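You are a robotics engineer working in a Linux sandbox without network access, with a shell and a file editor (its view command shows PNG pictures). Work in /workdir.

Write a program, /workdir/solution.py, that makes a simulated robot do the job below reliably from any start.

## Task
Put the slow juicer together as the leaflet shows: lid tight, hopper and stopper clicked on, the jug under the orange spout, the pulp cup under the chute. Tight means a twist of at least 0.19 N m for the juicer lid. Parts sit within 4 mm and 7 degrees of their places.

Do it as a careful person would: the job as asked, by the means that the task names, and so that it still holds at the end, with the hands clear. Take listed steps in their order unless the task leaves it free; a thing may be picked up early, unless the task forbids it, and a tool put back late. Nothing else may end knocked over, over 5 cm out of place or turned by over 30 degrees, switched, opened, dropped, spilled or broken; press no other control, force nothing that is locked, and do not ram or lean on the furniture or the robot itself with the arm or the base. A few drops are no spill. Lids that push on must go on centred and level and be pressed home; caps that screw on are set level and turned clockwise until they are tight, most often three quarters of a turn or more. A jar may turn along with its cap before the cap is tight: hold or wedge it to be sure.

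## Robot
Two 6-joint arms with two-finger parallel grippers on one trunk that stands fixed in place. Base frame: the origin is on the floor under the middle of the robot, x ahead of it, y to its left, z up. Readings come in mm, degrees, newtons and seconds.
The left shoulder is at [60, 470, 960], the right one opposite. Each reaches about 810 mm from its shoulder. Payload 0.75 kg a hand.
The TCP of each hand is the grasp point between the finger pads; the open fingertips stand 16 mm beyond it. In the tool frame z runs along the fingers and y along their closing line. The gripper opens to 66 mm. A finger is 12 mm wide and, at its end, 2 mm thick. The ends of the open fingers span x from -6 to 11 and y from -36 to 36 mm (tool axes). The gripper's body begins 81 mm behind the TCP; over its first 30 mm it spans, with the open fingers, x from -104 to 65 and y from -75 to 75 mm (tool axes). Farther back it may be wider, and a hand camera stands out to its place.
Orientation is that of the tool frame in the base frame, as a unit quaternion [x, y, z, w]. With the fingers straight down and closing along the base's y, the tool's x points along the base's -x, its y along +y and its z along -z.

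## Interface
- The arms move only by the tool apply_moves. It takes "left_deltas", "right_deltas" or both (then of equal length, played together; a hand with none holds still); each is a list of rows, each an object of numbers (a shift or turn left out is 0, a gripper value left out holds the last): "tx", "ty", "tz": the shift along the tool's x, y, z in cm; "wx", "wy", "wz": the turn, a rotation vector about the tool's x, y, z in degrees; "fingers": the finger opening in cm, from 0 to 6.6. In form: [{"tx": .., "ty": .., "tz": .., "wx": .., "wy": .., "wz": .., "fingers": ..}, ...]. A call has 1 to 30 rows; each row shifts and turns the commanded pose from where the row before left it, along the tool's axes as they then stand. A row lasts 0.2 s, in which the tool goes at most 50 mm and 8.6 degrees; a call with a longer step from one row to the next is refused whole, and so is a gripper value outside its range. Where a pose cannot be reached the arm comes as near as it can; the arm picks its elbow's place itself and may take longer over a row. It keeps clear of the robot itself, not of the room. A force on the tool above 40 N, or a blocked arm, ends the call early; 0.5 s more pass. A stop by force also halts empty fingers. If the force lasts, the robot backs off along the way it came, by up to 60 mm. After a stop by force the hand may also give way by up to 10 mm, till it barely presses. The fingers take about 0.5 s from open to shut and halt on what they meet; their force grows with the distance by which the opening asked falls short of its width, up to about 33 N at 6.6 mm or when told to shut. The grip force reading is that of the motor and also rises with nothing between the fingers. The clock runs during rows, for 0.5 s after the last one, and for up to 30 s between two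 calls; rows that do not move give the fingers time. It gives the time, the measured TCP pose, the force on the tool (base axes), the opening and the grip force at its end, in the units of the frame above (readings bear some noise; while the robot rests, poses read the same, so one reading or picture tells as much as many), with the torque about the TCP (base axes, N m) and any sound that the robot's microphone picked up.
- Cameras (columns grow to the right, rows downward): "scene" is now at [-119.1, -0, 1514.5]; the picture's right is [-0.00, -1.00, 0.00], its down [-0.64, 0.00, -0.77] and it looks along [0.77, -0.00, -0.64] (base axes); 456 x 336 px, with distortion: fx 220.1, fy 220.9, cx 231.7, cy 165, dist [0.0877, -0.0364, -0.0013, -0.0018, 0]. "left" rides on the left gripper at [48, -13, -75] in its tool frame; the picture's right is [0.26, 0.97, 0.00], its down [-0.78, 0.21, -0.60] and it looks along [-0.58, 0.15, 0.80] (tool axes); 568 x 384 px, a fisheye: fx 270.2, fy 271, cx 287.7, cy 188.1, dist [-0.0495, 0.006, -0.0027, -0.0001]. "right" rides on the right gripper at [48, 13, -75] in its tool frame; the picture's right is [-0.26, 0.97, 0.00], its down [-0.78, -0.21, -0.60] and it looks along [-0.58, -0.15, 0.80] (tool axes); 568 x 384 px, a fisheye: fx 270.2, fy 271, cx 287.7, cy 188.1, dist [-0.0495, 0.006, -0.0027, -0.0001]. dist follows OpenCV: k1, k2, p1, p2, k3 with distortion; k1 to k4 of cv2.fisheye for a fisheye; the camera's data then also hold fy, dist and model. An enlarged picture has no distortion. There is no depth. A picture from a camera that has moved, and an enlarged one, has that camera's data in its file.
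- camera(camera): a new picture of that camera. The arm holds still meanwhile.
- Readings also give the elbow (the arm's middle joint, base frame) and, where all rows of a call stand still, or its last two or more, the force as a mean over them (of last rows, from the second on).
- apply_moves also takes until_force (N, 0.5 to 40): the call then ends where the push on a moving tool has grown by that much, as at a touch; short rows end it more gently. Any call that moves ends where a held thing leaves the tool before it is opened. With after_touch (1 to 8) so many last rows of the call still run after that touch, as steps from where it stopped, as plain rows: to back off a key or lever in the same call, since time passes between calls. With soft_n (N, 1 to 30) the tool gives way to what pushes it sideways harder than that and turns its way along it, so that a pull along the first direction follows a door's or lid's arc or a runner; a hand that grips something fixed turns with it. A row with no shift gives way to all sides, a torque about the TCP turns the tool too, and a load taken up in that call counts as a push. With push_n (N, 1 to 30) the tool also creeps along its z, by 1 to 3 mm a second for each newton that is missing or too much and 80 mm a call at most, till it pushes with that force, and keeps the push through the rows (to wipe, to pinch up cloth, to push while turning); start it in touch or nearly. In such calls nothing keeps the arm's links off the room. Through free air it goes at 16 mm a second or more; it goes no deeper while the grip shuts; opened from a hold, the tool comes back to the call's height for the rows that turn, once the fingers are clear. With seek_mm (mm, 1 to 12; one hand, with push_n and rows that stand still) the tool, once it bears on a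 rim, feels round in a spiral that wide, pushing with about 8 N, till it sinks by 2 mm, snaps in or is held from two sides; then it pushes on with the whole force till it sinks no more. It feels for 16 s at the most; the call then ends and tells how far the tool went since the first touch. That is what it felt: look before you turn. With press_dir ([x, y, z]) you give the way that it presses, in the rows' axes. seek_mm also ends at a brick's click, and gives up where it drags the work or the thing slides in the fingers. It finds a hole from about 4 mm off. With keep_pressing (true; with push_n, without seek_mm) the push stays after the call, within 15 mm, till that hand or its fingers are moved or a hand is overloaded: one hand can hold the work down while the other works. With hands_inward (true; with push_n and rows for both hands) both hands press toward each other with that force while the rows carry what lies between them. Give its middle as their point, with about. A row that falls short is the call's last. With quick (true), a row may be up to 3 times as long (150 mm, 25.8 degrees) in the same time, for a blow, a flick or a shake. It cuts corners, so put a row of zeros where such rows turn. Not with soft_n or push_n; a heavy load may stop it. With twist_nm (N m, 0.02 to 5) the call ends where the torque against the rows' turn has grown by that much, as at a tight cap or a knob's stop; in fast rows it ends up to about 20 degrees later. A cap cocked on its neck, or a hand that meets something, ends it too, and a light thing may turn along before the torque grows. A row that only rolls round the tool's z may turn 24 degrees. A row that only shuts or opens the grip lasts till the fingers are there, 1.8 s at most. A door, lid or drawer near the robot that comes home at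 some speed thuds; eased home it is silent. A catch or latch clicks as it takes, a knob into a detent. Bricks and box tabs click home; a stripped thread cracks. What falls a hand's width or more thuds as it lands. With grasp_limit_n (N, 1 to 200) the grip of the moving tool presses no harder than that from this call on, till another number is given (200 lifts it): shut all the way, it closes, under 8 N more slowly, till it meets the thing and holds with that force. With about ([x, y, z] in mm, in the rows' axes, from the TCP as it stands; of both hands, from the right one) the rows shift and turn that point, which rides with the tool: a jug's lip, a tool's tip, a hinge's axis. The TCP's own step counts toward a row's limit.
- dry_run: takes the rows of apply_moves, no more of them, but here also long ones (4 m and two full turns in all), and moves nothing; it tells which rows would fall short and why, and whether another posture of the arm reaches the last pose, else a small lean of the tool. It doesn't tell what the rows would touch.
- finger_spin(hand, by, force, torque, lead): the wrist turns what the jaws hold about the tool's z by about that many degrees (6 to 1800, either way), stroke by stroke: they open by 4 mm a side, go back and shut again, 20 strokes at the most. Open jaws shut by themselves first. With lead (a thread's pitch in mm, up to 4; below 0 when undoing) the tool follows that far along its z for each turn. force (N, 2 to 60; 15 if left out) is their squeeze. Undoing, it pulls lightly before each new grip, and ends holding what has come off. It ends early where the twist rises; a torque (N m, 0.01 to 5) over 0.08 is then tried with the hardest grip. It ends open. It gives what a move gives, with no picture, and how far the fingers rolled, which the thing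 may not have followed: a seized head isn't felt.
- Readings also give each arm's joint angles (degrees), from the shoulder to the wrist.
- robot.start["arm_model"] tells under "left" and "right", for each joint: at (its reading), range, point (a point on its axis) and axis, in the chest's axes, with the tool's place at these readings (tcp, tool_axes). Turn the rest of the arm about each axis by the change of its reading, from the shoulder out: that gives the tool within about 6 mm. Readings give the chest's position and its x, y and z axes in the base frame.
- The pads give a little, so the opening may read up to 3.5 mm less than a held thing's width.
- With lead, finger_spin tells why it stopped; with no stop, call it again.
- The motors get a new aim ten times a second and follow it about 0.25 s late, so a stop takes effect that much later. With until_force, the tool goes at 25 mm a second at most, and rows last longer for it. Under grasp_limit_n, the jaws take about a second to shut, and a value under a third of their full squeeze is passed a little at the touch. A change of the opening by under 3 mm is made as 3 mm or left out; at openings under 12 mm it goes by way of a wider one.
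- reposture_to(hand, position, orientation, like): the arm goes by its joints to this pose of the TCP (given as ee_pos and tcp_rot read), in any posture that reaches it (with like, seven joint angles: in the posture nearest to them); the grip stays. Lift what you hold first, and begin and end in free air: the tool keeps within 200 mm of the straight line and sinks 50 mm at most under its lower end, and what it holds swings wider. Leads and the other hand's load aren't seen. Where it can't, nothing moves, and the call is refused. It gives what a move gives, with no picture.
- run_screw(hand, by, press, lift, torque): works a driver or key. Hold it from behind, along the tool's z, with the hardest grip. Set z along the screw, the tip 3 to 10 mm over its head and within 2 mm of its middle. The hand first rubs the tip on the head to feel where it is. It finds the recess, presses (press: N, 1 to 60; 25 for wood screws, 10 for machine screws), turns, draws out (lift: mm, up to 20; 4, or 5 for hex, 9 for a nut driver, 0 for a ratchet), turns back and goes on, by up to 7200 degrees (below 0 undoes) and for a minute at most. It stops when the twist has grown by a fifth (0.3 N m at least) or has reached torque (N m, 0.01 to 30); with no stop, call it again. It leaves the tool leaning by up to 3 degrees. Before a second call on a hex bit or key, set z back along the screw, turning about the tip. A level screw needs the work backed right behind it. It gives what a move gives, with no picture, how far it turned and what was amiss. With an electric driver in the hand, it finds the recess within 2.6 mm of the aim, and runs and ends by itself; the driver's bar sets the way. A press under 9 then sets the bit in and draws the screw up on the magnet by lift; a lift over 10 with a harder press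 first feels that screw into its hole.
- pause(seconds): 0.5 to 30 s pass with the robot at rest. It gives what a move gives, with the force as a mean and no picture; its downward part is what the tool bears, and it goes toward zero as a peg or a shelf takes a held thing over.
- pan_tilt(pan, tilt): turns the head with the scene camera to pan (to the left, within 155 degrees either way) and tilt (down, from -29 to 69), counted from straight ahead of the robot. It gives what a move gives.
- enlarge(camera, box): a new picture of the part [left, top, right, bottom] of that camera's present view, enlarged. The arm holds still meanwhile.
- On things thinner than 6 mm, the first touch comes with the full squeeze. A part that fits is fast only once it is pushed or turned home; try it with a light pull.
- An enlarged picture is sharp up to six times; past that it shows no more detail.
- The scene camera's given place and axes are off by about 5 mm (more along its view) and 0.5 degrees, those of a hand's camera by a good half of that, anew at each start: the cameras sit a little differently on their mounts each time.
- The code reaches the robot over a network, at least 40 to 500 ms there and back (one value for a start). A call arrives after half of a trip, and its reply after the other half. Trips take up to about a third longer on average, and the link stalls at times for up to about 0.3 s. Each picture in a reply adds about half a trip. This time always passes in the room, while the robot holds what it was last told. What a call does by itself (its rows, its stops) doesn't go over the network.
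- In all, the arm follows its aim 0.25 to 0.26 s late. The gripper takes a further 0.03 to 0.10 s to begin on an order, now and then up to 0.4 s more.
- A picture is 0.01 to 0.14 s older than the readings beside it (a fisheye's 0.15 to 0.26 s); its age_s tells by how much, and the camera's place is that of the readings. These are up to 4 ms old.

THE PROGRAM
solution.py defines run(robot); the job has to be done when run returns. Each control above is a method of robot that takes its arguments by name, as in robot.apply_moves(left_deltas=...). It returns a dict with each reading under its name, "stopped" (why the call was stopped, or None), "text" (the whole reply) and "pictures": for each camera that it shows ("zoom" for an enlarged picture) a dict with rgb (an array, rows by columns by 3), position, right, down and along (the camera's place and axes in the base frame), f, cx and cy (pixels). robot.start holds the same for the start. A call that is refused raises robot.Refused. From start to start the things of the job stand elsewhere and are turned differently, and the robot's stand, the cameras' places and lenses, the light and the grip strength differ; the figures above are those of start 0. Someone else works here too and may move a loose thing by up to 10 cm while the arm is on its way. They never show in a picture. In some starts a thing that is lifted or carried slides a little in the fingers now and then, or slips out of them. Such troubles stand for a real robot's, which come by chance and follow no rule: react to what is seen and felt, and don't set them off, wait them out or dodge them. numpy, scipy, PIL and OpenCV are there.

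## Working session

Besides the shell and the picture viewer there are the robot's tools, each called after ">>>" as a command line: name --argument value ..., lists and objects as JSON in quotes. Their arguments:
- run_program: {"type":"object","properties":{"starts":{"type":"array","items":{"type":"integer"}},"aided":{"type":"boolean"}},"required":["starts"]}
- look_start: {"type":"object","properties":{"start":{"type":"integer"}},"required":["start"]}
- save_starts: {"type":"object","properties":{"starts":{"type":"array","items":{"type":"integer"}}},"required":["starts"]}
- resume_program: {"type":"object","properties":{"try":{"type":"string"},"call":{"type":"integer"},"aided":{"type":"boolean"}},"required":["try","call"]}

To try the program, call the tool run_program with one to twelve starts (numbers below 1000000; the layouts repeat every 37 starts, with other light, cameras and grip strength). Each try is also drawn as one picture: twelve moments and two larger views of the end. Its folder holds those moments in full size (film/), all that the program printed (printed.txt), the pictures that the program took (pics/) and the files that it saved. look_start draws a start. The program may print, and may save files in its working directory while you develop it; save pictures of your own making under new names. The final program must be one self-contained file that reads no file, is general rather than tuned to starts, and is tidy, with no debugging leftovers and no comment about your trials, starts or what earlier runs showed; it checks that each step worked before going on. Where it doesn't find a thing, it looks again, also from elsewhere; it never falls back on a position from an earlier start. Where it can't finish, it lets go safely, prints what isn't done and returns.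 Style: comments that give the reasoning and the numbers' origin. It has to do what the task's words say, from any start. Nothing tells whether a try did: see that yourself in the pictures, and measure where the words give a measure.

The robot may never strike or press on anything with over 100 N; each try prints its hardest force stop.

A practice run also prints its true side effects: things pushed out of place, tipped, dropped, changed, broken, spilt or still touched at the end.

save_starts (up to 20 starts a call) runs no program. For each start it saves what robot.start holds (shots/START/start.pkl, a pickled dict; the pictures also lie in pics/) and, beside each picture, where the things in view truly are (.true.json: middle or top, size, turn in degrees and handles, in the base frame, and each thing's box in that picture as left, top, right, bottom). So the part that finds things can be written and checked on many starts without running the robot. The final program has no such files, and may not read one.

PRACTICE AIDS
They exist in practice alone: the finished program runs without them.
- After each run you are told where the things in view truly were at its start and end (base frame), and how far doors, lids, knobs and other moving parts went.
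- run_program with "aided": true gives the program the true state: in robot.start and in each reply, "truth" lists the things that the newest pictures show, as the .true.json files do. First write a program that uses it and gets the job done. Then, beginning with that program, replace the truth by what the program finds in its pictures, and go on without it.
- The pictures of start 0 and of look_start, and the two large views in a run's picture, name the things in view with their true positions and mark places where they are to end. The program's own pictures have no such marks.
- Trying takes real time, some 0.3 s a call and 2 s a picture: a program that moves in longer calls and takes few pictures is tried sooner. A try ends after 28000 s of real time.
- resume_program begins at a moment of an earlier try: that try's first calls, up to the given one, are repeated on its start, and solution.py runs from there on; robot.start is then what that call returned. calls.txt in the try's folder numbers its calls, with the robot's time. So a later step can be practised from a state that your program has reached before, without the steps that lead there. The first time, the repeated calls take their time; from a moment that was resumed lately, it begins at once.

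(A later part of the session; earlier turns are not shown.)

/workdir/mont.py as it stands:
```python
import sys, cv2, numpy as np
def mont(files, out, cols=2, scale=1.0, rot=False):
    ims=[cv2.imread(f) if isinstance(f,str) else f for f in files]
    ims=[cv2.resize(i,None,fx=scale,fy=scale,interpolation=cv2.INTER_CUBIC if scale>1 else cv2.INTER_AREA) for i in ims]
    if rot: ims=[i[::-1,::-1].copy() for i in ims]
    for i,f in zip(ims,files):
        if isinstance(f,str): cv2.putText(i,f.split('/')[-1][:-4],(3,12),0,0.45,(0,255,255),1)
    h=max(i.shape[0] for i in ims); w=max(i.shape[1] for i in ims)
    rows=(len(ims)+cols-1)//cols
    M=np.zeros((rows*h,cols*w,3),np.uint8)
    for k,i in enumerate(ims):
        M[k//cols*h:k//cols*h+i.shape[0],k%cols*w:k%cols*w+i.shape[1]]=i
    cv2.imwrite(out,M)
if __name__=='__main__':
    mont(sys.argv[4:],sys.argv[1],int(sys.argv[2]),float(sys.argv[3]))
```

View /workdir/tmp/a.png

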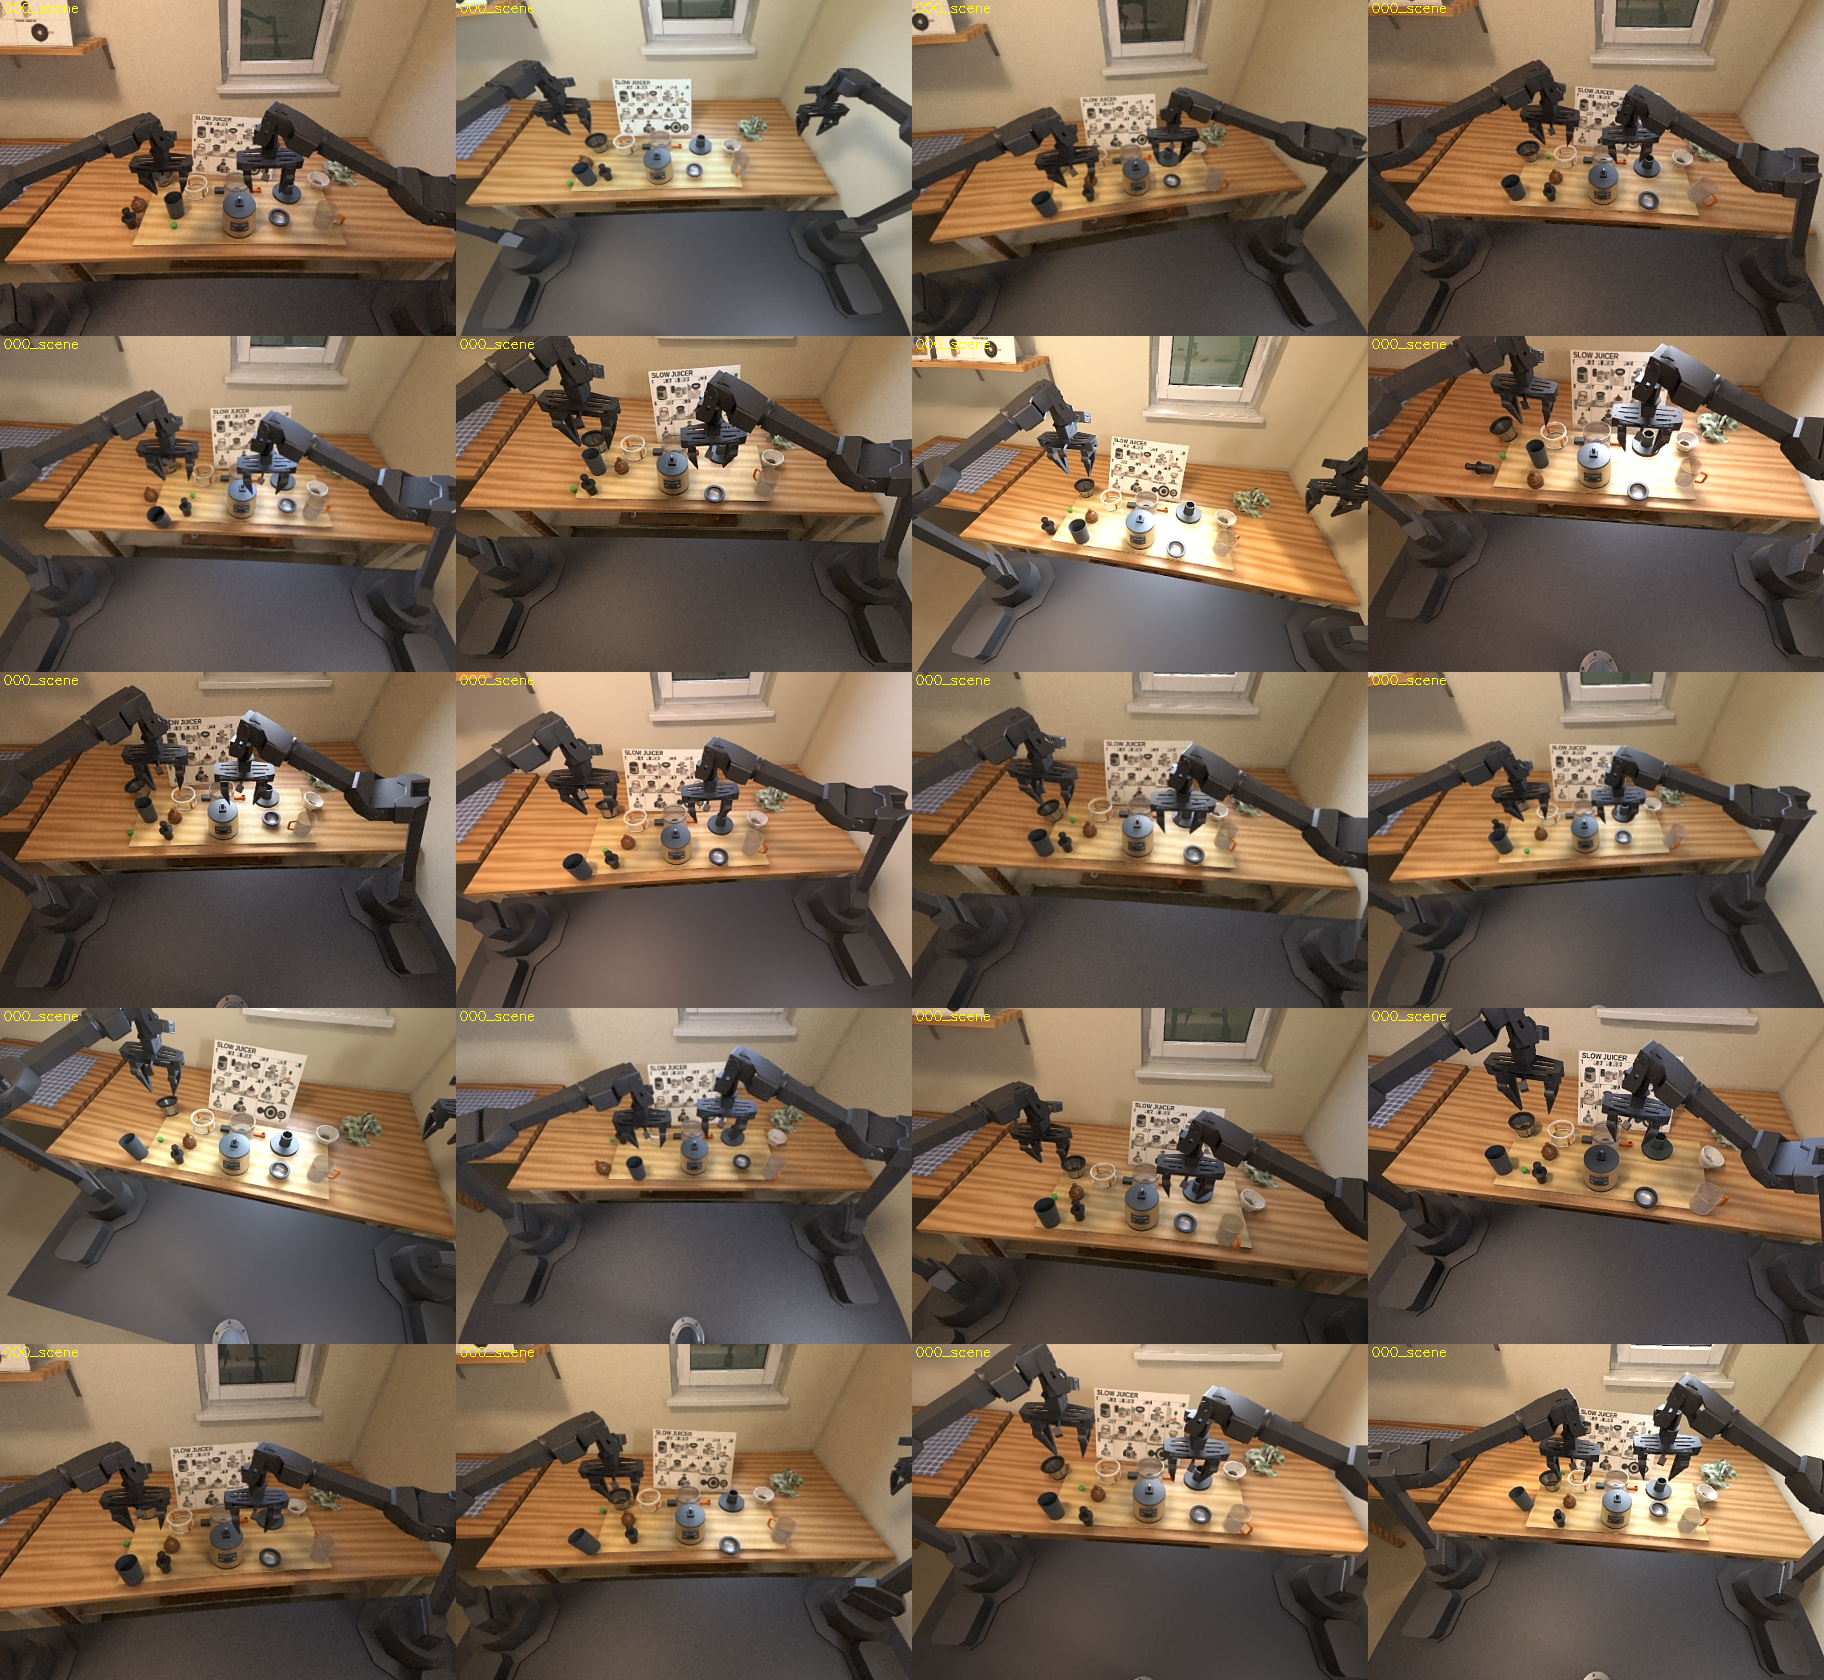

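```bash
cd /workdir; cat > lst.py <<'EOF'
import json,glob,pickle,sys
def truth(s):
    T={}
    for c in ['scene','left','right']:
        for t in json.load(open(f'shots/{s}/pics/000_{c}.true.json'))['things']: T[t['name']]=t
    return T
if __name__=='__main__':
  for s in map(int,sys.argv[1:]):
    T=truth(s)
    m=T['juicer motor']['centre']
    print(s, 'motor',m, '; '.join(f"{n.split()[-1]} {int(t['centre'][0]-m[0])},{int(t['centre'][1]-m[1])},{int(t['foot_top_z'][0])} y{int(t['yaw'])}" + (f" TILT{t['tilt']}" if t['tilt'] else '') if 'foot_top_z' in t else str(t) for n,t in sorted(T.items(), key=lambda x:x[0].split()[-1]) if 'motor' not in n))
EOF
python3 lst.py $(seq 0 19)
```

```text
0 motor [421.0, -30.0, 838.0] auger 99,433,745 y-9; board 85,0,745 y-90; bowl 183,-1,757 y-90; cage 183,195,757 y-90; cup 58,262,757 y95; hopper 221,-381,757 y-13; jug 3,-353,757 y-24; lid 169,-227,757 y-166; pusher 9,433,745 y2; sieve 17,-164,757 y168; stopper -15,257,757 y-106; strainer 253,362,757 y53
1 motor [421.0, 120.0, 838.0] auger 65,370,757 y32; board 85,0,745 y-90; bowl 183,-1,757 y-90; cage 183,195,757 y-90; cup -30,330,757 y-90; hopper 148,-378,757 y144; jug -1,-388,757 y-113; lid 183,-215,757 y-90; pusher -19,246,757 y73; sieve 3,-171,757 y87; stopper -45,413,745 y28; strainer 183,335,757 y-90
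2 motor [471.0, -80.0, 838.0] auger 55,222,757 y-90; board 85,0,745 y-90; bowl 183,-1,757 y-90; cage 197,189,757 y-95; cup -78,394,757 y-33; hopper 194,-380,757 y17; jug -70,-378,757 y-47; lid 162,-202,757 y-90; pusher -43,222,757 y-90; sieve -16,-175,757 y-171; stopper 29,422,743 y-4 TILT90; strainer 175,387,757 y71
3 motor [371.0, 20.0, 838.0] auger 55,222,757 y-90; board 85,0,745 y-90; bowl 183,-1,757 y-90; cage 183,195,757 y-90; cup -34,372,757 y170; hopper 199,-379,757 y-3; jug -5,-424,736 y-62 TILT17; lid 159,-210,757 y-99; pusher -43,222,757 y-90; sieve -42,-195,757 y-13; stopper 189,289,757 y102; strainer 195,380,757 y11
4 motor [471.0, -30.0, 838.0] auger 49,432,745 y-85; board 85,0,745 y-90; bowl 183,-1,757 y-90; cage 183,195,757 y-90; cup -106,339,741 y70 TILT18; hopper 101,-361,757 y-149; jug -23,-331,757 y0; lid 183,-215,757 y-90; pusher -46,243,757 y141; sieve 8,-211,757 y-11; stopper 51,233,757 y-112; strainer 250,395,737 y-117 TILT14
5 motor [471.0, 70.0, 838.0] auger 72,235,757 y-178; board 85,0,745 y-90; bowl 183,-1,757 y-90; cage 183,195,757 y-90; cup 67,339,757 y167; hopper 131,-442,745 y130; jug -16,-371,757 y125; lid 183,-215,757 y-90; pusher -55,333,757 y-87; sieve -70,-171,757 y-133; stopper -46,412,745 y-159; strainer 205,375,757 y35
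6 motor [371.0, 120.0, 838.0] auger 61,260,757 y82; bowl 183,-1,757 y-90; cage 183,195,757 y-90; cup -53,263,757 y129; hopper 155,-383,757 y52; jug 10,-373,757 y30; lid 183,-215,757 y-90; pusher -37,425,745 y-26; sieve -43,-165,757 y47; stopper 87,386,757 y-174; strainer 239,361,757 y-19; {'name': 'green towel', 'centre': [711.0, -418.0, 766.0], 'corners': [[610.0, -401.0, 767.0], [698.0, -523.0, 754.0], [810.0, -460.0, 759.0], [749.0, -342.0, 747.0]], 'top_z': 811.0, 'own_corners': [[751.0, -507.0, 746.0], [676.0, -505.0, 749.0], [621.0, -476.0, 748.0], [749.0, -342.0, 747.0]], 'lies_open': 0.21, 'box': [314, 167, 416, 262]}
7 motor [421.0, 70.0, 838.0] auger -57,230,757 y-109; board 85,0,745 y-90; bowl 183,-1,757 y-90; cage 183,195,757 y-90; cup 50,234,757 y-98; hopper 187,-379,757 y15; jug -1,-377,757 y-25; lid 183,-215,757 y-90; pusher -10,470,733 y-33 TILT82; sieve -78,-175,757 y-44; stopper 60,396,757 y-111; strainer 196,417,735 y-152 TILT16
8 motor [421.0, 20.0, 838.0] auger 55,222,757 y-90; board 85,0,745 y-90; bowl 183,-1,757 y-90; cage 160,186,757 y85; cup 68,337,757 y24; hopper 128,-422,739 y5 TILT15; jug -26,-330,757 y-179; lid 183,-215,757 y-90; pusher -42,238,757 y-93; sieve 35,-218,757 y-90; stopper -19,407,745 y83; strainer 226,412,734 y-42 TILT16
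9 motor [371.0, 20.0, 838.0] auger 55,222,757 y-90; board 85,0,745 y-90; bowl 183,-1,757 y-90; cage 183,195,757 y-90; cup -78,386,757 y-156; hopper 146,-398,757 y-55; jug -14,-344,757 y-38; lid 151,-223,757 y-99; pusher -50,266,757 y-141; sieve -47,-180,757 y128; stopper 17,314,757 y46; strainer 270,345,734 y-28 TILT17
10 motor [471.0, 70.0, 838.0] auger 55,222,757 y-90; board 85,0,745 y-90; bowl 183,-1,757 y-90; cage 183,195,757 y-90; cup -57,382,757 y92; hopper 203,-358,757 y-34; jug 25,-372,757 y-71; lid 183,-215,757 y-90; pusher -44,293,757 y-8; sieve -46,-233,757 y-69; stopper 116,319,757 y-84; strainer 148,419,739 y86 TILT15
11 motor [421.0, 20.0, 838.0] auger 55,222,757 y-90; board 85,0,745 y-90; bowl 183,-1,757 y-90; cage 183,195,757 y-90; cup -9,380,757 y171; hopper 204,-376,757 y-106; jug -39,-421,742 y-104 TILT14; lid 183,-215,757 y-90; pusher 97,423,745 y-179; sieve 6,-185,757 y16; stopper -41,275,757 y28; strainer 273,375,736 y70 TILT14
12 motor [371.0, 120.0, 838.0] auger 55,222,757 y-90; board 85,0,745 y-90; bowl 183,-1,757 y-90; cage 183,195,757 y-90; cup -47,425,740 y38 TILT15; hopper 223,-378,757 y-88; jug 12,-363,757 y-12; lid 149,-203,757 y89; pusher -44,236,757 y79; sieve -6,-195,757 y36; stopper 41,356,757 y-179; strainer 244,391,737 y-53 TILT16; {'name': 'green towel', 'centre': [711.0, -418.0, 766.0], 'corners': [[610.0, -401.0, 767.0], [698.0, -523.0, 754.0], [810.0, -460.0, 759.0], [749.0, -342.0, 747.0]], 'top_z': 811.0, 'own_corners': [[751.0, -507.0, 746.0], [676.0, -505.0, 749.0], [621.0, -476.0, 748.0], [749.0, -342.0, 747.0]], 'lies_open': 0.21, 'box': [293, 185, 400, 278]}
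13 motor [421.0, -30.0, 838.0] auger -36,430,742 y-108 TILT14; board 85,0,745 y-90; bowl 183,-1,757 y-90; cage 183,195,757 y-90; cup -64,260,757 y87; hopper 158,-433,737 y33 TILT12; jug -67,-359,757 y-92; lid 183,-215,757 y-90; pusher 146,372,757 y-179; sieve 2,-233,757 y176; stopper 157,432,745 y-133; strainer 275,342,737 y162 TILT14
14 motor [421.0, 70.0, 838.0] auger 77,286,757 y177; board 85,0,745 y-90; bowl 183,-1,757 y-90; cage 183,195,757 y-90; cup -57,342,757 y66; hopper 110,-430,739 y14 TILT13; jug -69,-319,757 y-75; lid 157,-225,757 y67; pusher -30,240,757 y-133; sieve -25,-166,757 y-131; stopper 50,371,757 y-59; strainer 214,336,757 y99
15 motor [371.0, 70.0, 838.0] auger 81,225,757 y-176; board 85,0,745 y-90; bowl 183,-1,757 y-90; cage 183,195,757 y-90; cup -12,383,757 y41; hopper 138,-415,733 y146 TILT19; jug -69,-380,757 y1; lid 183,-215,757 y-90; pusher -43,222,757 y-90; sieve -76,-171,757 y-103; stopper -18,297,757 y34; strainer 199,367,757 y99
16 motor [421.0, -30.0, 838.0] auger 55,222,757 y-90; board 85,0,745 y-90; bowl 183,-1,757 y-90; cage 183,195,757 y-90; cup -69,342,757 y-122; hopper 225,-342,757 y3; jug -13,-365,757 y89; lid 183,-215,757 y-90; pusher -44,233,757 y98; sieve -40,-165,757 y-68; stopper 94,413,745 y22; strainer 272,358,739 y-176 TILT16
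17 motor [421.0, -30.0, 838.0] auger 71,282,757 y156; bowl 183,-1,757 y-90; cage 183,195,757 y-90; cup -67,419,739 y119 TILT21; hopper 200,-373,757 y-169; jug -16,-379,757 y132; lid 183,-215,757 y-90; pusher -33,244,757 y128; sieve -81,-160,757 y162; stopper 144,420,745 y85; strainer 183,335,757 y-90
18 motor [371.0, 20.0, 838.0] auger 55,222,757 y-90; board 85,0,745 y-90; bowl 183,-1,757 y-90; cage 183,195,757 y-90; cup -43,376,757 y17; hopper 215,-371,757 y-149; jug -63,-342,757 y-56; lid 183,-215,757 y-90; pusher -77,237,757 y104; sieve -22,-208,757 y89; stopper 86,301,757 y17; strainer 179,435,739 y-69 TILT11
19 motor [371.0, -30.0, 838.0] auger 55,222,757 y-90; board 85,0,745 y-90; bowl 183,-1,757 y-90; cage 183,195,757 y-90; cup 32,434,743 y-106 TILT12; hopper 158,-429,740 y82 TILT13; jug -23,-331,757 y0; lid 183,-215,757 y-90; pusher -60,242,757 y124; sieve 47,-199,757 y-121; stopper 271,301,738 y-153 TILT63; strainer 164,331,757 y95
```

>>> look_start --start 1

```text
t: 0.0
left_ee_pos: [383.4, 362.0, 1076.2]
left_tcp_rot: [-0.001, 1.0, 0.002, -0.003]
left_wrist_force: [-0.2, 0.9, -0.6]
left_torque: [-0.01, -0.04, 0.0]
left_finger_gap: 66.0
left_finger_force: 0.0
left_joint angles: [18.5, -3.2, 0.0, 90.7, 0.0, 93.0, 18.5]
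left_elbow: [101.0, 455.9, 1263.0]
right_ee_pos: [396.2, -470.4, 1036.5]
right_tcp_rot: [0.001, 1.0, -0.001, -0.005]
right_wrist_force: [0.3, 0.3, 0.0]
right_torque: [0.05, -0.02, 0.0]
right_finger_gap: 66.0
right_finger_force: 0.0
right_joint angles: [0.0, -3.8, 0.0, 99.0, -0.1, 85.4, 0.1]
right_elbow: [98.9, -470.0, 1262.8]
chest position: [-0.0, 0.0, 960.2]
chest axes: [[1.0, 0.0, 0.0], [0.0, 1.0, 0.0], [0.0, 0.0, 1.0]]
head pan, tilt: [-1.7, 51.3]
pictures: runs/003_start1/pics/000_scene.png, runs/003_start1/pics/000_right.png, runs/003_start1/pics/000_left.png
```

```bash
cd /workdir; python3 mont.py tmp/a.png 2 1.6 runs/003_start1/pics/*.png; ls runs
```

```text
001_start0
003_start1
```

View /workdir/tmp/a.png

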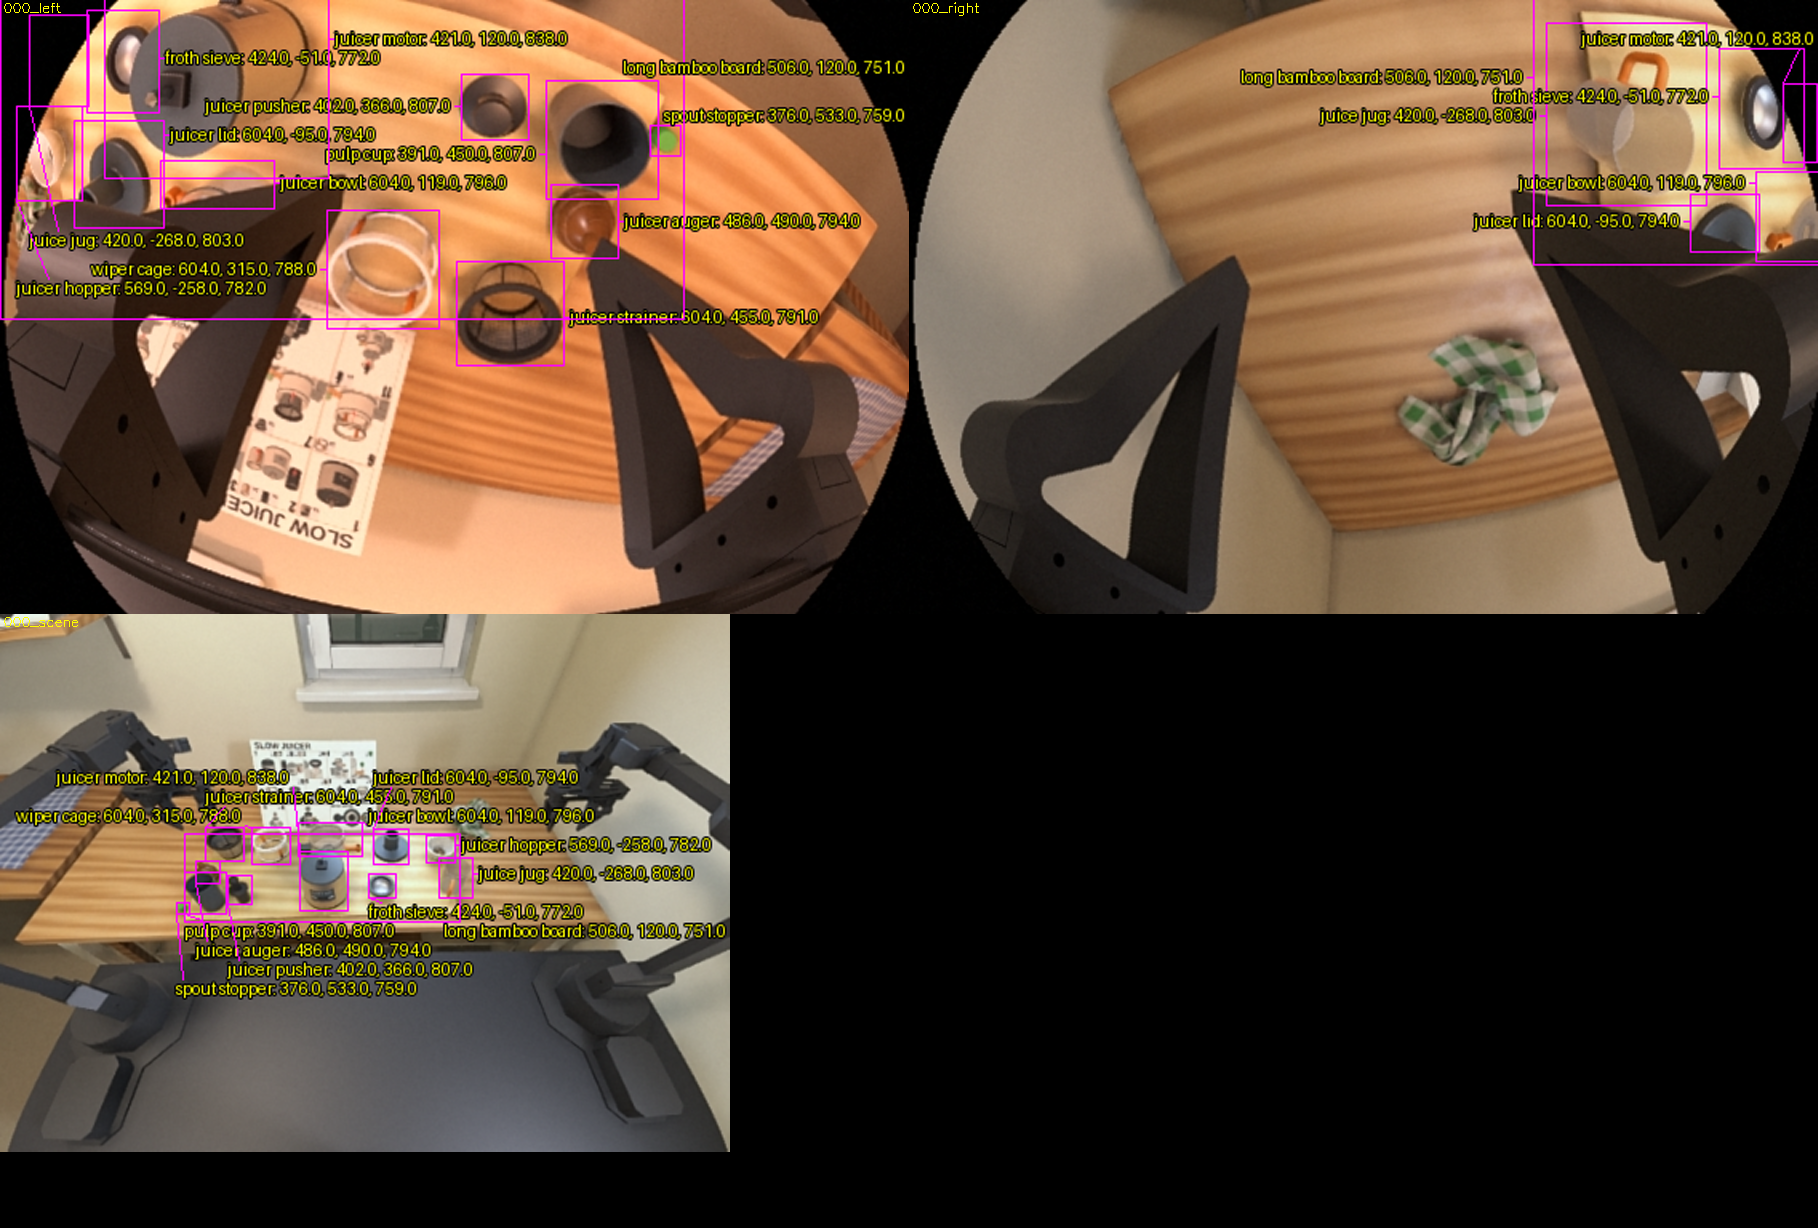

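```bash
cd /workdir; cat runs/001_start0/pics/002_zoom.json; echo; cat > solution.py <<'EOF'
import numpy as np, time, os, sys
def show(r,tag,h='left'):
    print(tag, 't',r['t'], r[h+'_ee_pos'], r[h+'_tcp_rot'], 'F',r[h+'_wrist_force'], 'T', r[h+'_torque'], 'q', r[h+'_joint angles'], r['stopped'], list(r.get('pictures',{}).keys()), 'wall %.2f'%(time.time()-T0))
def run(robot):
    global T0
    T0=time.time()
    print(os.getcwd(), os.listdir('.'), os.cpu_count(), [m for m in dir(robot) if not m.startswith('_')])
    r=robot.start; show(r,'start')
    for i in range(3):
        r=robot.apply_moves(left_deltas=[{}]); show(r,'zero')
    print(r['text']); print(r.keys())
    for i in range(3):
        r=robot.apply_moves(left_deltas=[{'tz':2}]); show(r,'down20')
    for i in range(3):
        r=robot.apply_moves(left_deltas=[{'tz':-2}]); show(r,'up20')
    for i in range(6):
        r=robot.apply_moves(left_deltas=[{'tx':-0.2}]); show(r,'x+2')
    for i in range(6):
        r=robot.apply_moves(left_deltas=[{'tx':0.2}]); show(r,'x-2')
    for i in range(4):
        r=robot.apply_moves(left_deltas=[{'ty':0.2}]); show(r,'y+2')
    for i in range(4):
        r=robot.apply_moves(left_deltas=[{'ty':-0.2}]); show(r,'y-2')
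    r=robot.pause(seconds=2); show(r,'pause')
    r=robot.camera(camera='left'); print(r.keys(), r['text'], time.time()-T0)
    r=robot.camera(camera='scene'); print(r.keys(), r['text'], time.time()-T0)
    r=robot.enlarge(camera='scene', box=[200,150,276,206]); print(r.keys(), r['text'], time.time()-T0)
    r=robot.enlarge(camera='left', box=[200,100,400,300]); print(r.keys(), r['text'], time.time()-T0)
    r=robot.dry_run(left_deltas=[{'tx':-60}]); print(r, time.time()-T0)
    r=robot.pan_tilt(pan=10,tilt=50); show(r,'pan')
EOF
```

```text
{"position": [226.8, -80.6, 1193.2], "right": [0.2545, 0.967, -0.0095], "down": [0.7791, -0.1993, 0.5945], "along": [0.573, -0.1587, -0.8041], "f": 475.0, "cx": 5.7, "cy": -6.6, "age_s": 0.182}
```

>>> run_program --starts '[1]'

```text
start 1: the program ran to its end; ended at 33 s after 36 calls; force stops 0; side effects: none; picture: runs/004_start1/film.png
truly, at the start (base frame, mm): juice jug middle [420.0, -268.0, 803.0], turned -113.0 degrees; froth sieve middle [424.0, -51.0, 772.0], turned 87.0 degrees; pulp cup middle [391.0, 450.0, 807.0], turned -90.0 degrees; juicer bowl middle [604.0, 119.0, 796.0], turned -90.0 degrees; wiper cage middle [604.0, 315.0, 788.0], turned -90.0 degrees; juicer strainer middle [604.0, 455.0, 791.0], turned -90.0 degrees; juicer auger middle [486.0, 490.0, 794.0], turned 32.0 degrees; juicer pusher middle [402.0, 366.0, 807.0], turned 73.0 degrees; spout stopper middle [376.0, 533.0, 759.0], turned 28.0 degrees; juicer lid middle [604.0, -95.0, 794.0], turned -90.0 degrees; juicer hopper middle [569.0, -258.0, 782.0], turned 144.0 degrees; juicer motor middle [421.0, 120.0, 838.0], turned -90.0 degrees; long bamboo board middle [506.0, 120.0, 751.0], turned -90.0 degrees
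truly, at the end (base frame, mm): juice jug middle [420.0, -268.0, 803.0], turned -113.0 degrees; froth sieve middle [424.0, -51.0, 772.0], turned 87.0 degrees; pulp cup middle [391.0, 450.0, 807.0], turned -90.0 degrees; juicer bowl middle [604.0, 119.0, 796.0], turned -90.0 degrees; wiper cage middle [604.0, 315.0, 788.0], turned -90.0 degrees; juicer strainer middle [604.0, 455.0, 791.0], turned -90.0 degrees; juicer auger middle [486.0, 490.0, 794.0], turned 32.0 degrees; juicer pusher middle [402.0, 366.0, 807.0], turned 73.0 degrees; spout stopper middle [376.0, 533.0, 759.0], turned 28.0 degrees; juicer lid middle [604.0, -95.0, 794.0], turned -90.0 degrees; juicer hopper middle [569.0, -258.0, 782.0], turned 144.0 degrees; juicer motor middle [421.0, 120.0, 838.0], turned -90.0 degrees; long bamboo board middle [506.0, 120.0, 751.0], turned -90.0 degrees
e [] wall 11.43
y+2 t 20.5 [386.2, 362.0, 1072.7] [-0.002, 1.0, 0.003, -0.009] F [9.8, -3.2, 3.1] T [-0.08, -0.15, 0.04] q [18.3, -2.3, 0.0, 90.3, 0.0, 93.0, 18.4] None [] wall 11.94
y+2 t 21.4 [385.7, 363.9, 1071.6] [-0.001, 1.0, 0.003, -0.01] F [9.5, -4.2, 3.8] T [-0.02, 0.11, 0.02] q [18.0, -2.4, 0.0, 90.7, 0.0, 93.0, 18.1] None [] wall 12.42
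y+2 t 22.3 [385.8, 365.5, 1071.8] [0.0, 1.0, 0.003, -0.01] F [8.7, -3.1, 3.4] T [-0.03, 0.09, 0.01] q [17.8, -2.4, 0.0, 90.7, 0.0, 93.0, 17.8] None [] wall 12.82
y+2 t 23.3 [385.5, 368.0, 1071.9] [0.0, 1.0, 0.003, -0.01] F [9.5, -3.6, 5.1] T [-0.01, 0.11, 0.02] q [17.5, -2.7, 0.0, 90.9, 0.0, 93.0, 17.5] None [] wall 13.44
y-2 t 24.2 [385.4, 368.1, 1071.9] [0.0, 1.0, 0.003, -0.01] F [6.4, -2.3, 1.3] T [-0.02, 0.03, -0.03] q [17.4, -2.7, 0.0, 90.9, 0.0, 93.0, 17.4] None [] wall 13.82
y-2 t 25.3 [385.1, 367.5, 1072.0] [-0.001, 1.0, 0.003, -0.01] F [4.4, -0.8, 0.0] T [-0.04, -0.03, 0.01] q [17.6, -2.7, 0.0, 90.9, 0.0, 93.0, 17.6] None [] wall 14.35
y-2 t 26.2 [384.5, 365.3, 1072.0] [-0.001, 1.0, 0.003, -0.009] F [3.1, 0.5, -1.1] T [-0.01, -0.07, 0.0] q [17.9, -2.7, 0.0, 90.9, 0.0, 93.0, 18.0] None [] wall 14.73
y-2 t 27.1 [383.7, 363.4, 1072.2] [-0.002, 1.0, 0.003, -0.009] F [1.8, 0.8, -0.9] T [0.04, 0.15, -0.02] q [18.3, -2.7, 0.0, 90.9, 0.0, 93.0, 18.4] None [] wall 15.12
pause t 29.8 [383.8, 363.2, 1072.5] [-0.001, 1.0, 0.003, -0.009] F [2.1, 0.3, -0.7] T [0.02, 0.13, -0.05] q [18.3, -2.8, 0.0, 90.9, 0.0, 93.0, 18.4] None [] wall 16.05
dict_keys(['stopped', 'text', 'taken', 'pictures']) taken 16.946956872940063
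dict_keys(['stopped', 'text', 'taken', 'pictures']) taken 17.39572525024414
dict_keys(['stopped', 'text', '6.00 times; it has an f, cx and cy of its own', 'pictures']) 6.00 times; it has an f, cx and cy of its own 17.81404995918274
dict_keys(['stopped', 'text', '2.49 times; it has an f, cx and cy of its own', 'pictures']) 2.49 times; it has an f, cx and cy of its own 18.557363033294678
{'stopped': None, 'text': 'left hand would fall short: row 1 (row 1: the arm is stretched; short by 420.0 mm and 0.0 degrees; no clear posture reaches the last pose from here)', 'left hand would fall short': 'row 1 (row 1: the arm is stretched; short by 420.0 mm and 0.0 degrees; no clear posture reaches the last pose from here)', 'pictures': {}} 18.78046727180481
pan t 32.6 [383.8, 363.0, 1072.8] [-0.001, 1.0, 0.003, -0.009] F [1.9, -0.6, -0.4] T [0.02, 0.06, -0.01] q [18.3, -2.8, 0.0, 90.8, 0.0, 93.0, 18.4] None [] wall 19.31
```

```bash
cd /workdir; d=$(ls -d runs/* | tail -1); cat $d/printed.txt; ls $d/pics
```

```text
/workdir/runs/004_start1 ['.link', 'solution.py', 'printed.txt', 'pics'] 2 ['Refused', 'start']
start t 0.0 [383.4, 362.0, 1076.2] [-0.001, 1.0, 0.002, -0.003] F [-0.2, 0.9, -0.6] T [-0.01, -0.04, 0.0] q [18.5, -3.2, 0.0, 90.7, 0.0, 93.0, 18.5] None ['scene', 'right', 'left'] wall 0.00
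zero t 0.9 [383.3, 361.8, 1076.1] [-0.001, 1.0, 0.001, -0.003] F [2.3, -0.2, 2.8] T [0.16, 0.25, -0.01] q [18.5, -3.2, 0.0, 90.7, 0.0, 93.0, 18.5] None [] wall 0.50
zero t 1.8 [383.3, 361.8, 1076.0] [-0.001, 1.0, 0.001, -0.003] F [1.9, -1.1, 2.7] T [0.15, 0.24, 0.01] q [18.5, -3.2, 0.0, 90.7, 0.0, 92.9, 18.5] None [] wall 0.96
zero t 2.7 [383.3, 361.8, 1075.9] [-0.001, 1.0, 0.001, -0.003] F [2.8, -2.6, 1.8] T [0.18, 0.22, 0.02] q [18.4, -3.2, 0.0, 90.7, 0.0, 92.9, 18.5] None [] wall 1.38
t: 2.7
left_ee_pos: [383.3, 361.8, 1075.9]
left_tcp_rot: [-0.001, 1.0, 0.001, -0.003]
left_wrist_force: [2.8, -2.6, 1.8]
left_mean force: [2.02, -1.16, 2.03]
left_torque: [0.18, 0.22, 0.02]
left_finger_gap: 66.0
left_finger_force: 0.1
left_joint angles: [18.4, -3.2, 0.0, 90.7, 0.0, 92.9, 18.5]
left_elbow: [101.0, 455.9, 1263.0]
right_ee_pos: [396.3, -470.3, 1036.7]
right_tcp_rot: [0.001, 1.0, -0.001, -0.004]
right_wrist_force: [-2.3, 0.6, -1.3]
right_mean force: [-1.72, -0.17, -1.6]
right_torque: [0.05, -0.06, 0.02]
right_finger_gap: 66.0
right_finger_force: 0.1
right_joint angles: [0.0, -3.8, 0.0, 99.0, -0.1, 85.4, 0.1]
right_elbow: [98.9, -470.0, 1262.8]
left joints allow a turn about the tool's z of: [190.0, -150.0]
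chest position: [-0.0, 0.0, 960.2]
chest axes: [[1.0, 0.0, 0.0], [0.0, 1.0, 0.0], [0.0, 0.0, 1.0]]
head pan, tilt: [-1.7, 51.3]
dict_keys(['stopped', 'text', 't', 'left_ee_pos', 'left_tcp_rot', 'left_wrist_force', 'left_mean force', 'left_torque', 'left_finger_gap', 'left_finger_force', 'left_joint angles', 'left_elbow', 'right_ee_pos', 'right_tcp_rot', 'right_wrist_force', 'right_mean force', 'right_torque', 'right_finger_gap', 'right_finger_force', 'right_joint angles', 'right_elbow', "left joints allow a turn about the tool's z of", 'chest position', 'chest axes', 'head pan, tilt', 'pictures'])
down20 t 3.6 [383.4, 362.1, 1057.4] [-0.001, 1.0, 0.001, -0.003] F [5.6, -1.3, 4.4] T [0.11, 0.21, -0.01] q [18.4, -3.2, 0.0, 94.4, 0.0, 89.3, 18.5] None [] wall 1.84
down20 t 4.5 [383.3, 362.4, 1039.0] [-0.001, 1.0, 0.0, -0.002] F [3.2, -1.6, 3.8] T [0.1, 0.23, 0.05] q [18.4, -3.3, 0.0, 97.9, 0.1, 85.6, 18.4] None [] wall 2.55
down20 t 5.5 [382.7, 362.7, 1021.3] [-0.001, 1.0, -0.001, 0.002] F [1.5, -0.9, 3.7] T [0.13, 0.21, -0.02] q [18.4, -3.3, 0.0, 101.3, 0.1, 81.8, 18.4] None [] wall 3.30
up20 t 6.4 [381.0, 363.3, 1032.0] [-0.001, 1.0, 0.002, -0.005] F [-5.0, 2.7, -5.1] T [0.0, -0.25, -0.01] q [18.4, -3.3, 0.0, 99.2, 0.1, 84.7, 18.4] None [] wall 4.18
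up20 t 7.3 [381.8, 362.9, 1050.6] [-0.001, 1.0, 0.002, -0.008] F [-3.8, 0.4, -6.1] T [-0.02, -0.2, -0.02] q [18.4, -3.2, 0.0, 95.6, 0.1, 88.6, 18.4] None [] wall 4.85
up20 t 8.3 [382.3, 362.8, 1071.8] [-0.001, 1.0, 0.002, -0.007] F [-3.5, 2.2, -6.6] T [-0.03, -0.25, -0.01] q [18.4, -3.2, 0.0, 91.6, 0.1, 92.5, 18.4] None [] wall 5.32
x+2 t 9.2 [383.6, 362.4, 1074.5] [-0.001, 1.0, 0.001, -0.003] F [-6.1, 1.3, -6.0] T [-0.02, -0.27, 0.04] q [18.4, -3.2, 0.0, 91.0, 0.1, 92.6, 18.4] None [] wall 5.98
x+2 t 10.1 [384.8, 362.2, 1076.6] [-0.001, 1.0, 0.0, -0.001] F [-8.2, 2.7, -6.4] T [-0.01, -0.28, 0.03] q [18.3, -3.2, 0.0, 90.6, 0.1, 92.7, 18.4] None [] wall 6.57
x+2 t 11.1 [387.0, 361.6, 1076.7] [-0.001, 1.0, 0.001, -0.002] F [-9.1, 2.1, -5.9] T [-0.17, -0.23, 0.03] q [18.3, -2.7, 0.0, 90.0, 0.0, 92.9, 18.4] None [] wall 7.09
x+2 t 12.0 [389.0, 361.8, 1077.0] [-0.001, 1.0, 0.001, -0.002] F [-9.0, 1.3, -5.5] T [-0.13, -0.27, 0.04] q [18.2, -2.3, 0.0, 89.5, 0.0, 93.0, 18.3] None [] wall 7.84
x+2 t 12.9 [390.6, 361.9, 1076.5] [-0.001, 1.0, 0.001, -0.003] F [-8.4, 1.2, -5.3] T [-0.09, -0.12, 0.04] q [18.1, -2.0, 0.0, 89.2, 0.0, 93.0, 18.1] None [] wall 8.24
x+2 t 13.9 [392.9, 361.2, 1077.0] [-0.001, 1.0, 0.001, -0.002] F [-9.5, 1.8, -5.9] T [-0.13, -0.26, 0.0] q [18.1, -1.6, 0.0, 88.7, 0.0, 93.1, 18.1] None [] wall 8.67
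x-2 t 14.9 [393.1, 361.2, 1077.0] [-0.001, 1.0, 0.0, -0.001] F [-4.7, 0.3, -2.0] T [-0.12, -0.16, 0.04] q [18.1, -1.6, 0.0, 88.6, 0.0, 93.1, 18.1] None [] wall 9.11
x-2 t 15.8 [393.0, 361.3, 1076.9] [-0.001, 1.0, 0.001, -0.001] F [3.1, -1.4, 3.3] T [-0.08, -0.08, -0.01] q [18.1, -1.6, 0.0, 88.7, 0.0, 93.1, 18.1] None [] wall 9.53
x-2 t 16.7 [392.0, 361.8, 1075.1] [-0.001, 1.0, 0.002, -0.004] F [6.7, -1.9, 2.8] T [-0.14, -0.16, -0.04] q [18.1, -1.6, 0.0, 89.0, 0.0, 93.1, 18.1] None [] wall 9.92
x-2 t 17.6 [391.0, 361.8, 1074.0] [-0.002, 1.0, 0.002, -0.006] F [8.3, -2.4, 4.2] T [-0.1, -0.17, -0.03] q [18.1, -1.6, 0.0, 89.2, 0.0, 93.1, 18.2] None [] wall 10.54
x-2 t 18.6 [388.7, 361.7, 1071.5] [-0.002, 1.0, 0.003, -0.01] F [9.1, -2.4, 3.8] T [-0.04, 0.01, -0.01] q [18.2, -1.7, 0.0, 89.9, 0.0, 93.1, 18.3] None [] wall 10.97
x-2 t 19.5 [387.2, 361.8, 1072.3] [-0.002, 1.0, 0.003, -0.009] F [10.1, -3.3, 3.9] T [-0.07, -0.19, -0.02] q [18.3, -2.1, 0.0, 90.2, 0.0, 93.0, 18.4] None [] wall 11.43
y+2 t 20.5 [386.2, 362.0, 1072.7] [-0.002, 1.0, 0.003, -0.009] F [9.8, -3.2, 3.1] T [-0.08, -0.15, 0.04] q [18.3, -2.3, 0.0, 90.3, 0.0, 93.0, 18.4] None [] wall 11.94
y+2 t 21.4 [385.7, 363.9, 1071.6] [-0.001, 1.0, 0.003, -0.01] F [9.5, -4.2, 3.8] T [-0.02, 0.11, 0.02] q [18.0, -2.4, 0.0, 90.7, 0.0, 93.0, 18.1] None [] wall 12.42
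y+2 t 22.3 [385.8, 365.5, 1071.8] [0.0, 1.0, 0.003, -0.01] F [8.7, -3.1, 3.4] T [-0.03, 0.09, 0.01] q [17.8, -2.4, 0.0, 90.7, 0.0, 93.0, 17.8] None [] wall 12.82
y+2 t 23.3 [385.5, 368.0, 1071.9] [0.0, 1.0, 0.003, -0.01] F [9.5, -3.6, 5.1] T [-0.01, 0.11, 0.02] q [17.5, -2.7, 0.0, 90.9, 0.0, 93.0, 17.5] None [] wall 13.44
y-2 t 24.2 [385.4, 368.1, 1071.9] [0.0, 1.0, 0.003, -0.01] F [6.4, -2.3, 1.3] T [-0.02, 0.03, -0.03] q [17.4, -2.7, 0.0, 90.9, 0.0, 93.0, 17.4] None [] wall 13.82
y-2 t 25.3 [385.1, 367.5, 1072.0] [-0.001, 1.0, 0.003, -0.01] F [4.4, -0.8, 0.0] T [-0.04, -0.03, 0.01] q [17.6, -2.7, 0.0, 90.9, 0.0, 93.0, 17.6] None [] wall 14.35
y-2 t 26.2 [384.5, 365.3, 1072.0] [-0.001, 1.0, 0.003, -0.009] F [3.1, 0.5, -1.1] T [-0.01, -0.07, 0.0] q [17.9, -2.7, 0.0, 90.9, 0.0, 93.0, 18.0] None [] wall 14.73
y-2 t 27.1 [383.7, 363.4, 1072.2] [-0.002, 1.0, 0.003, -0.009] F [1.8, 0.8, -0.9] T [0.04, 0.15, -0.02] q [18.3, -2.7, 0.0, 90.9, 0.0, 93.0, 18.4] None [] wall 15.12
pause t 29.8 [383.8, 363.2, 1072.5] [-0.001, 1.0, 0.003, -0.009] F [2.1, 0.3, -0.7] T [0.02, 0.13, -0.05] q [18.3, -2.8, 0.0, 90.9, 0.0, 93.0, 18.4] None [] wall 16.05
dict_keys(['stopped', 'text', 'taken', 'pictures']) taken 16.946956872940063
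dict_keys(['stopped', 'text', 'taken', 'pictures']) taken 17.39572525024414
dict_keys(['stopped', 'text', '6.00 times; it has an f, cx and cy of its own', 'pictures']) 6.00 times; it has an f, cx and cy of its own 17.81404995918274
dict_keys(['stopped', 'text', '2.49 times; it has an f, cx and cy of its own', 'pictures']) 2.49 times; it has an f, cx and cy of its own 18.557363033294678
{'stopped': None, 'text': 'left hand would fall short: row 1 (row 1: the arm is stretched; short by 420.0 mm and 0.0 degrees; no clear posture reaches the last pose from here)', 'left hand would fall short': 'row 1 (row 1: the arm is stretched; short by 420.0 mm and 0.0 degrees; no clear posture reaches the last pose from here)', 'pictures': {}} 18.78046727180481
pan t 32.6 [383.8, 363.0, 1072.8] [-0.001, 1.0, 0.003, -0.009] F [1.9, -0.6, -0.4] T [0.02, 0.06, -0.01] q [18.3, -2.8, 0.0, 90.8, 0.0, 93.0, 18.4] None [] wall 19.31
000_left.json
000_left.png
000_right.json
000_right.png
000_scene.json
000_scene.png
036_left.json
036_left.png
037_scene.json
037_scene.png
038_zoom.json
038_zoom.png
039_zoom.json
039_zoom.png
```

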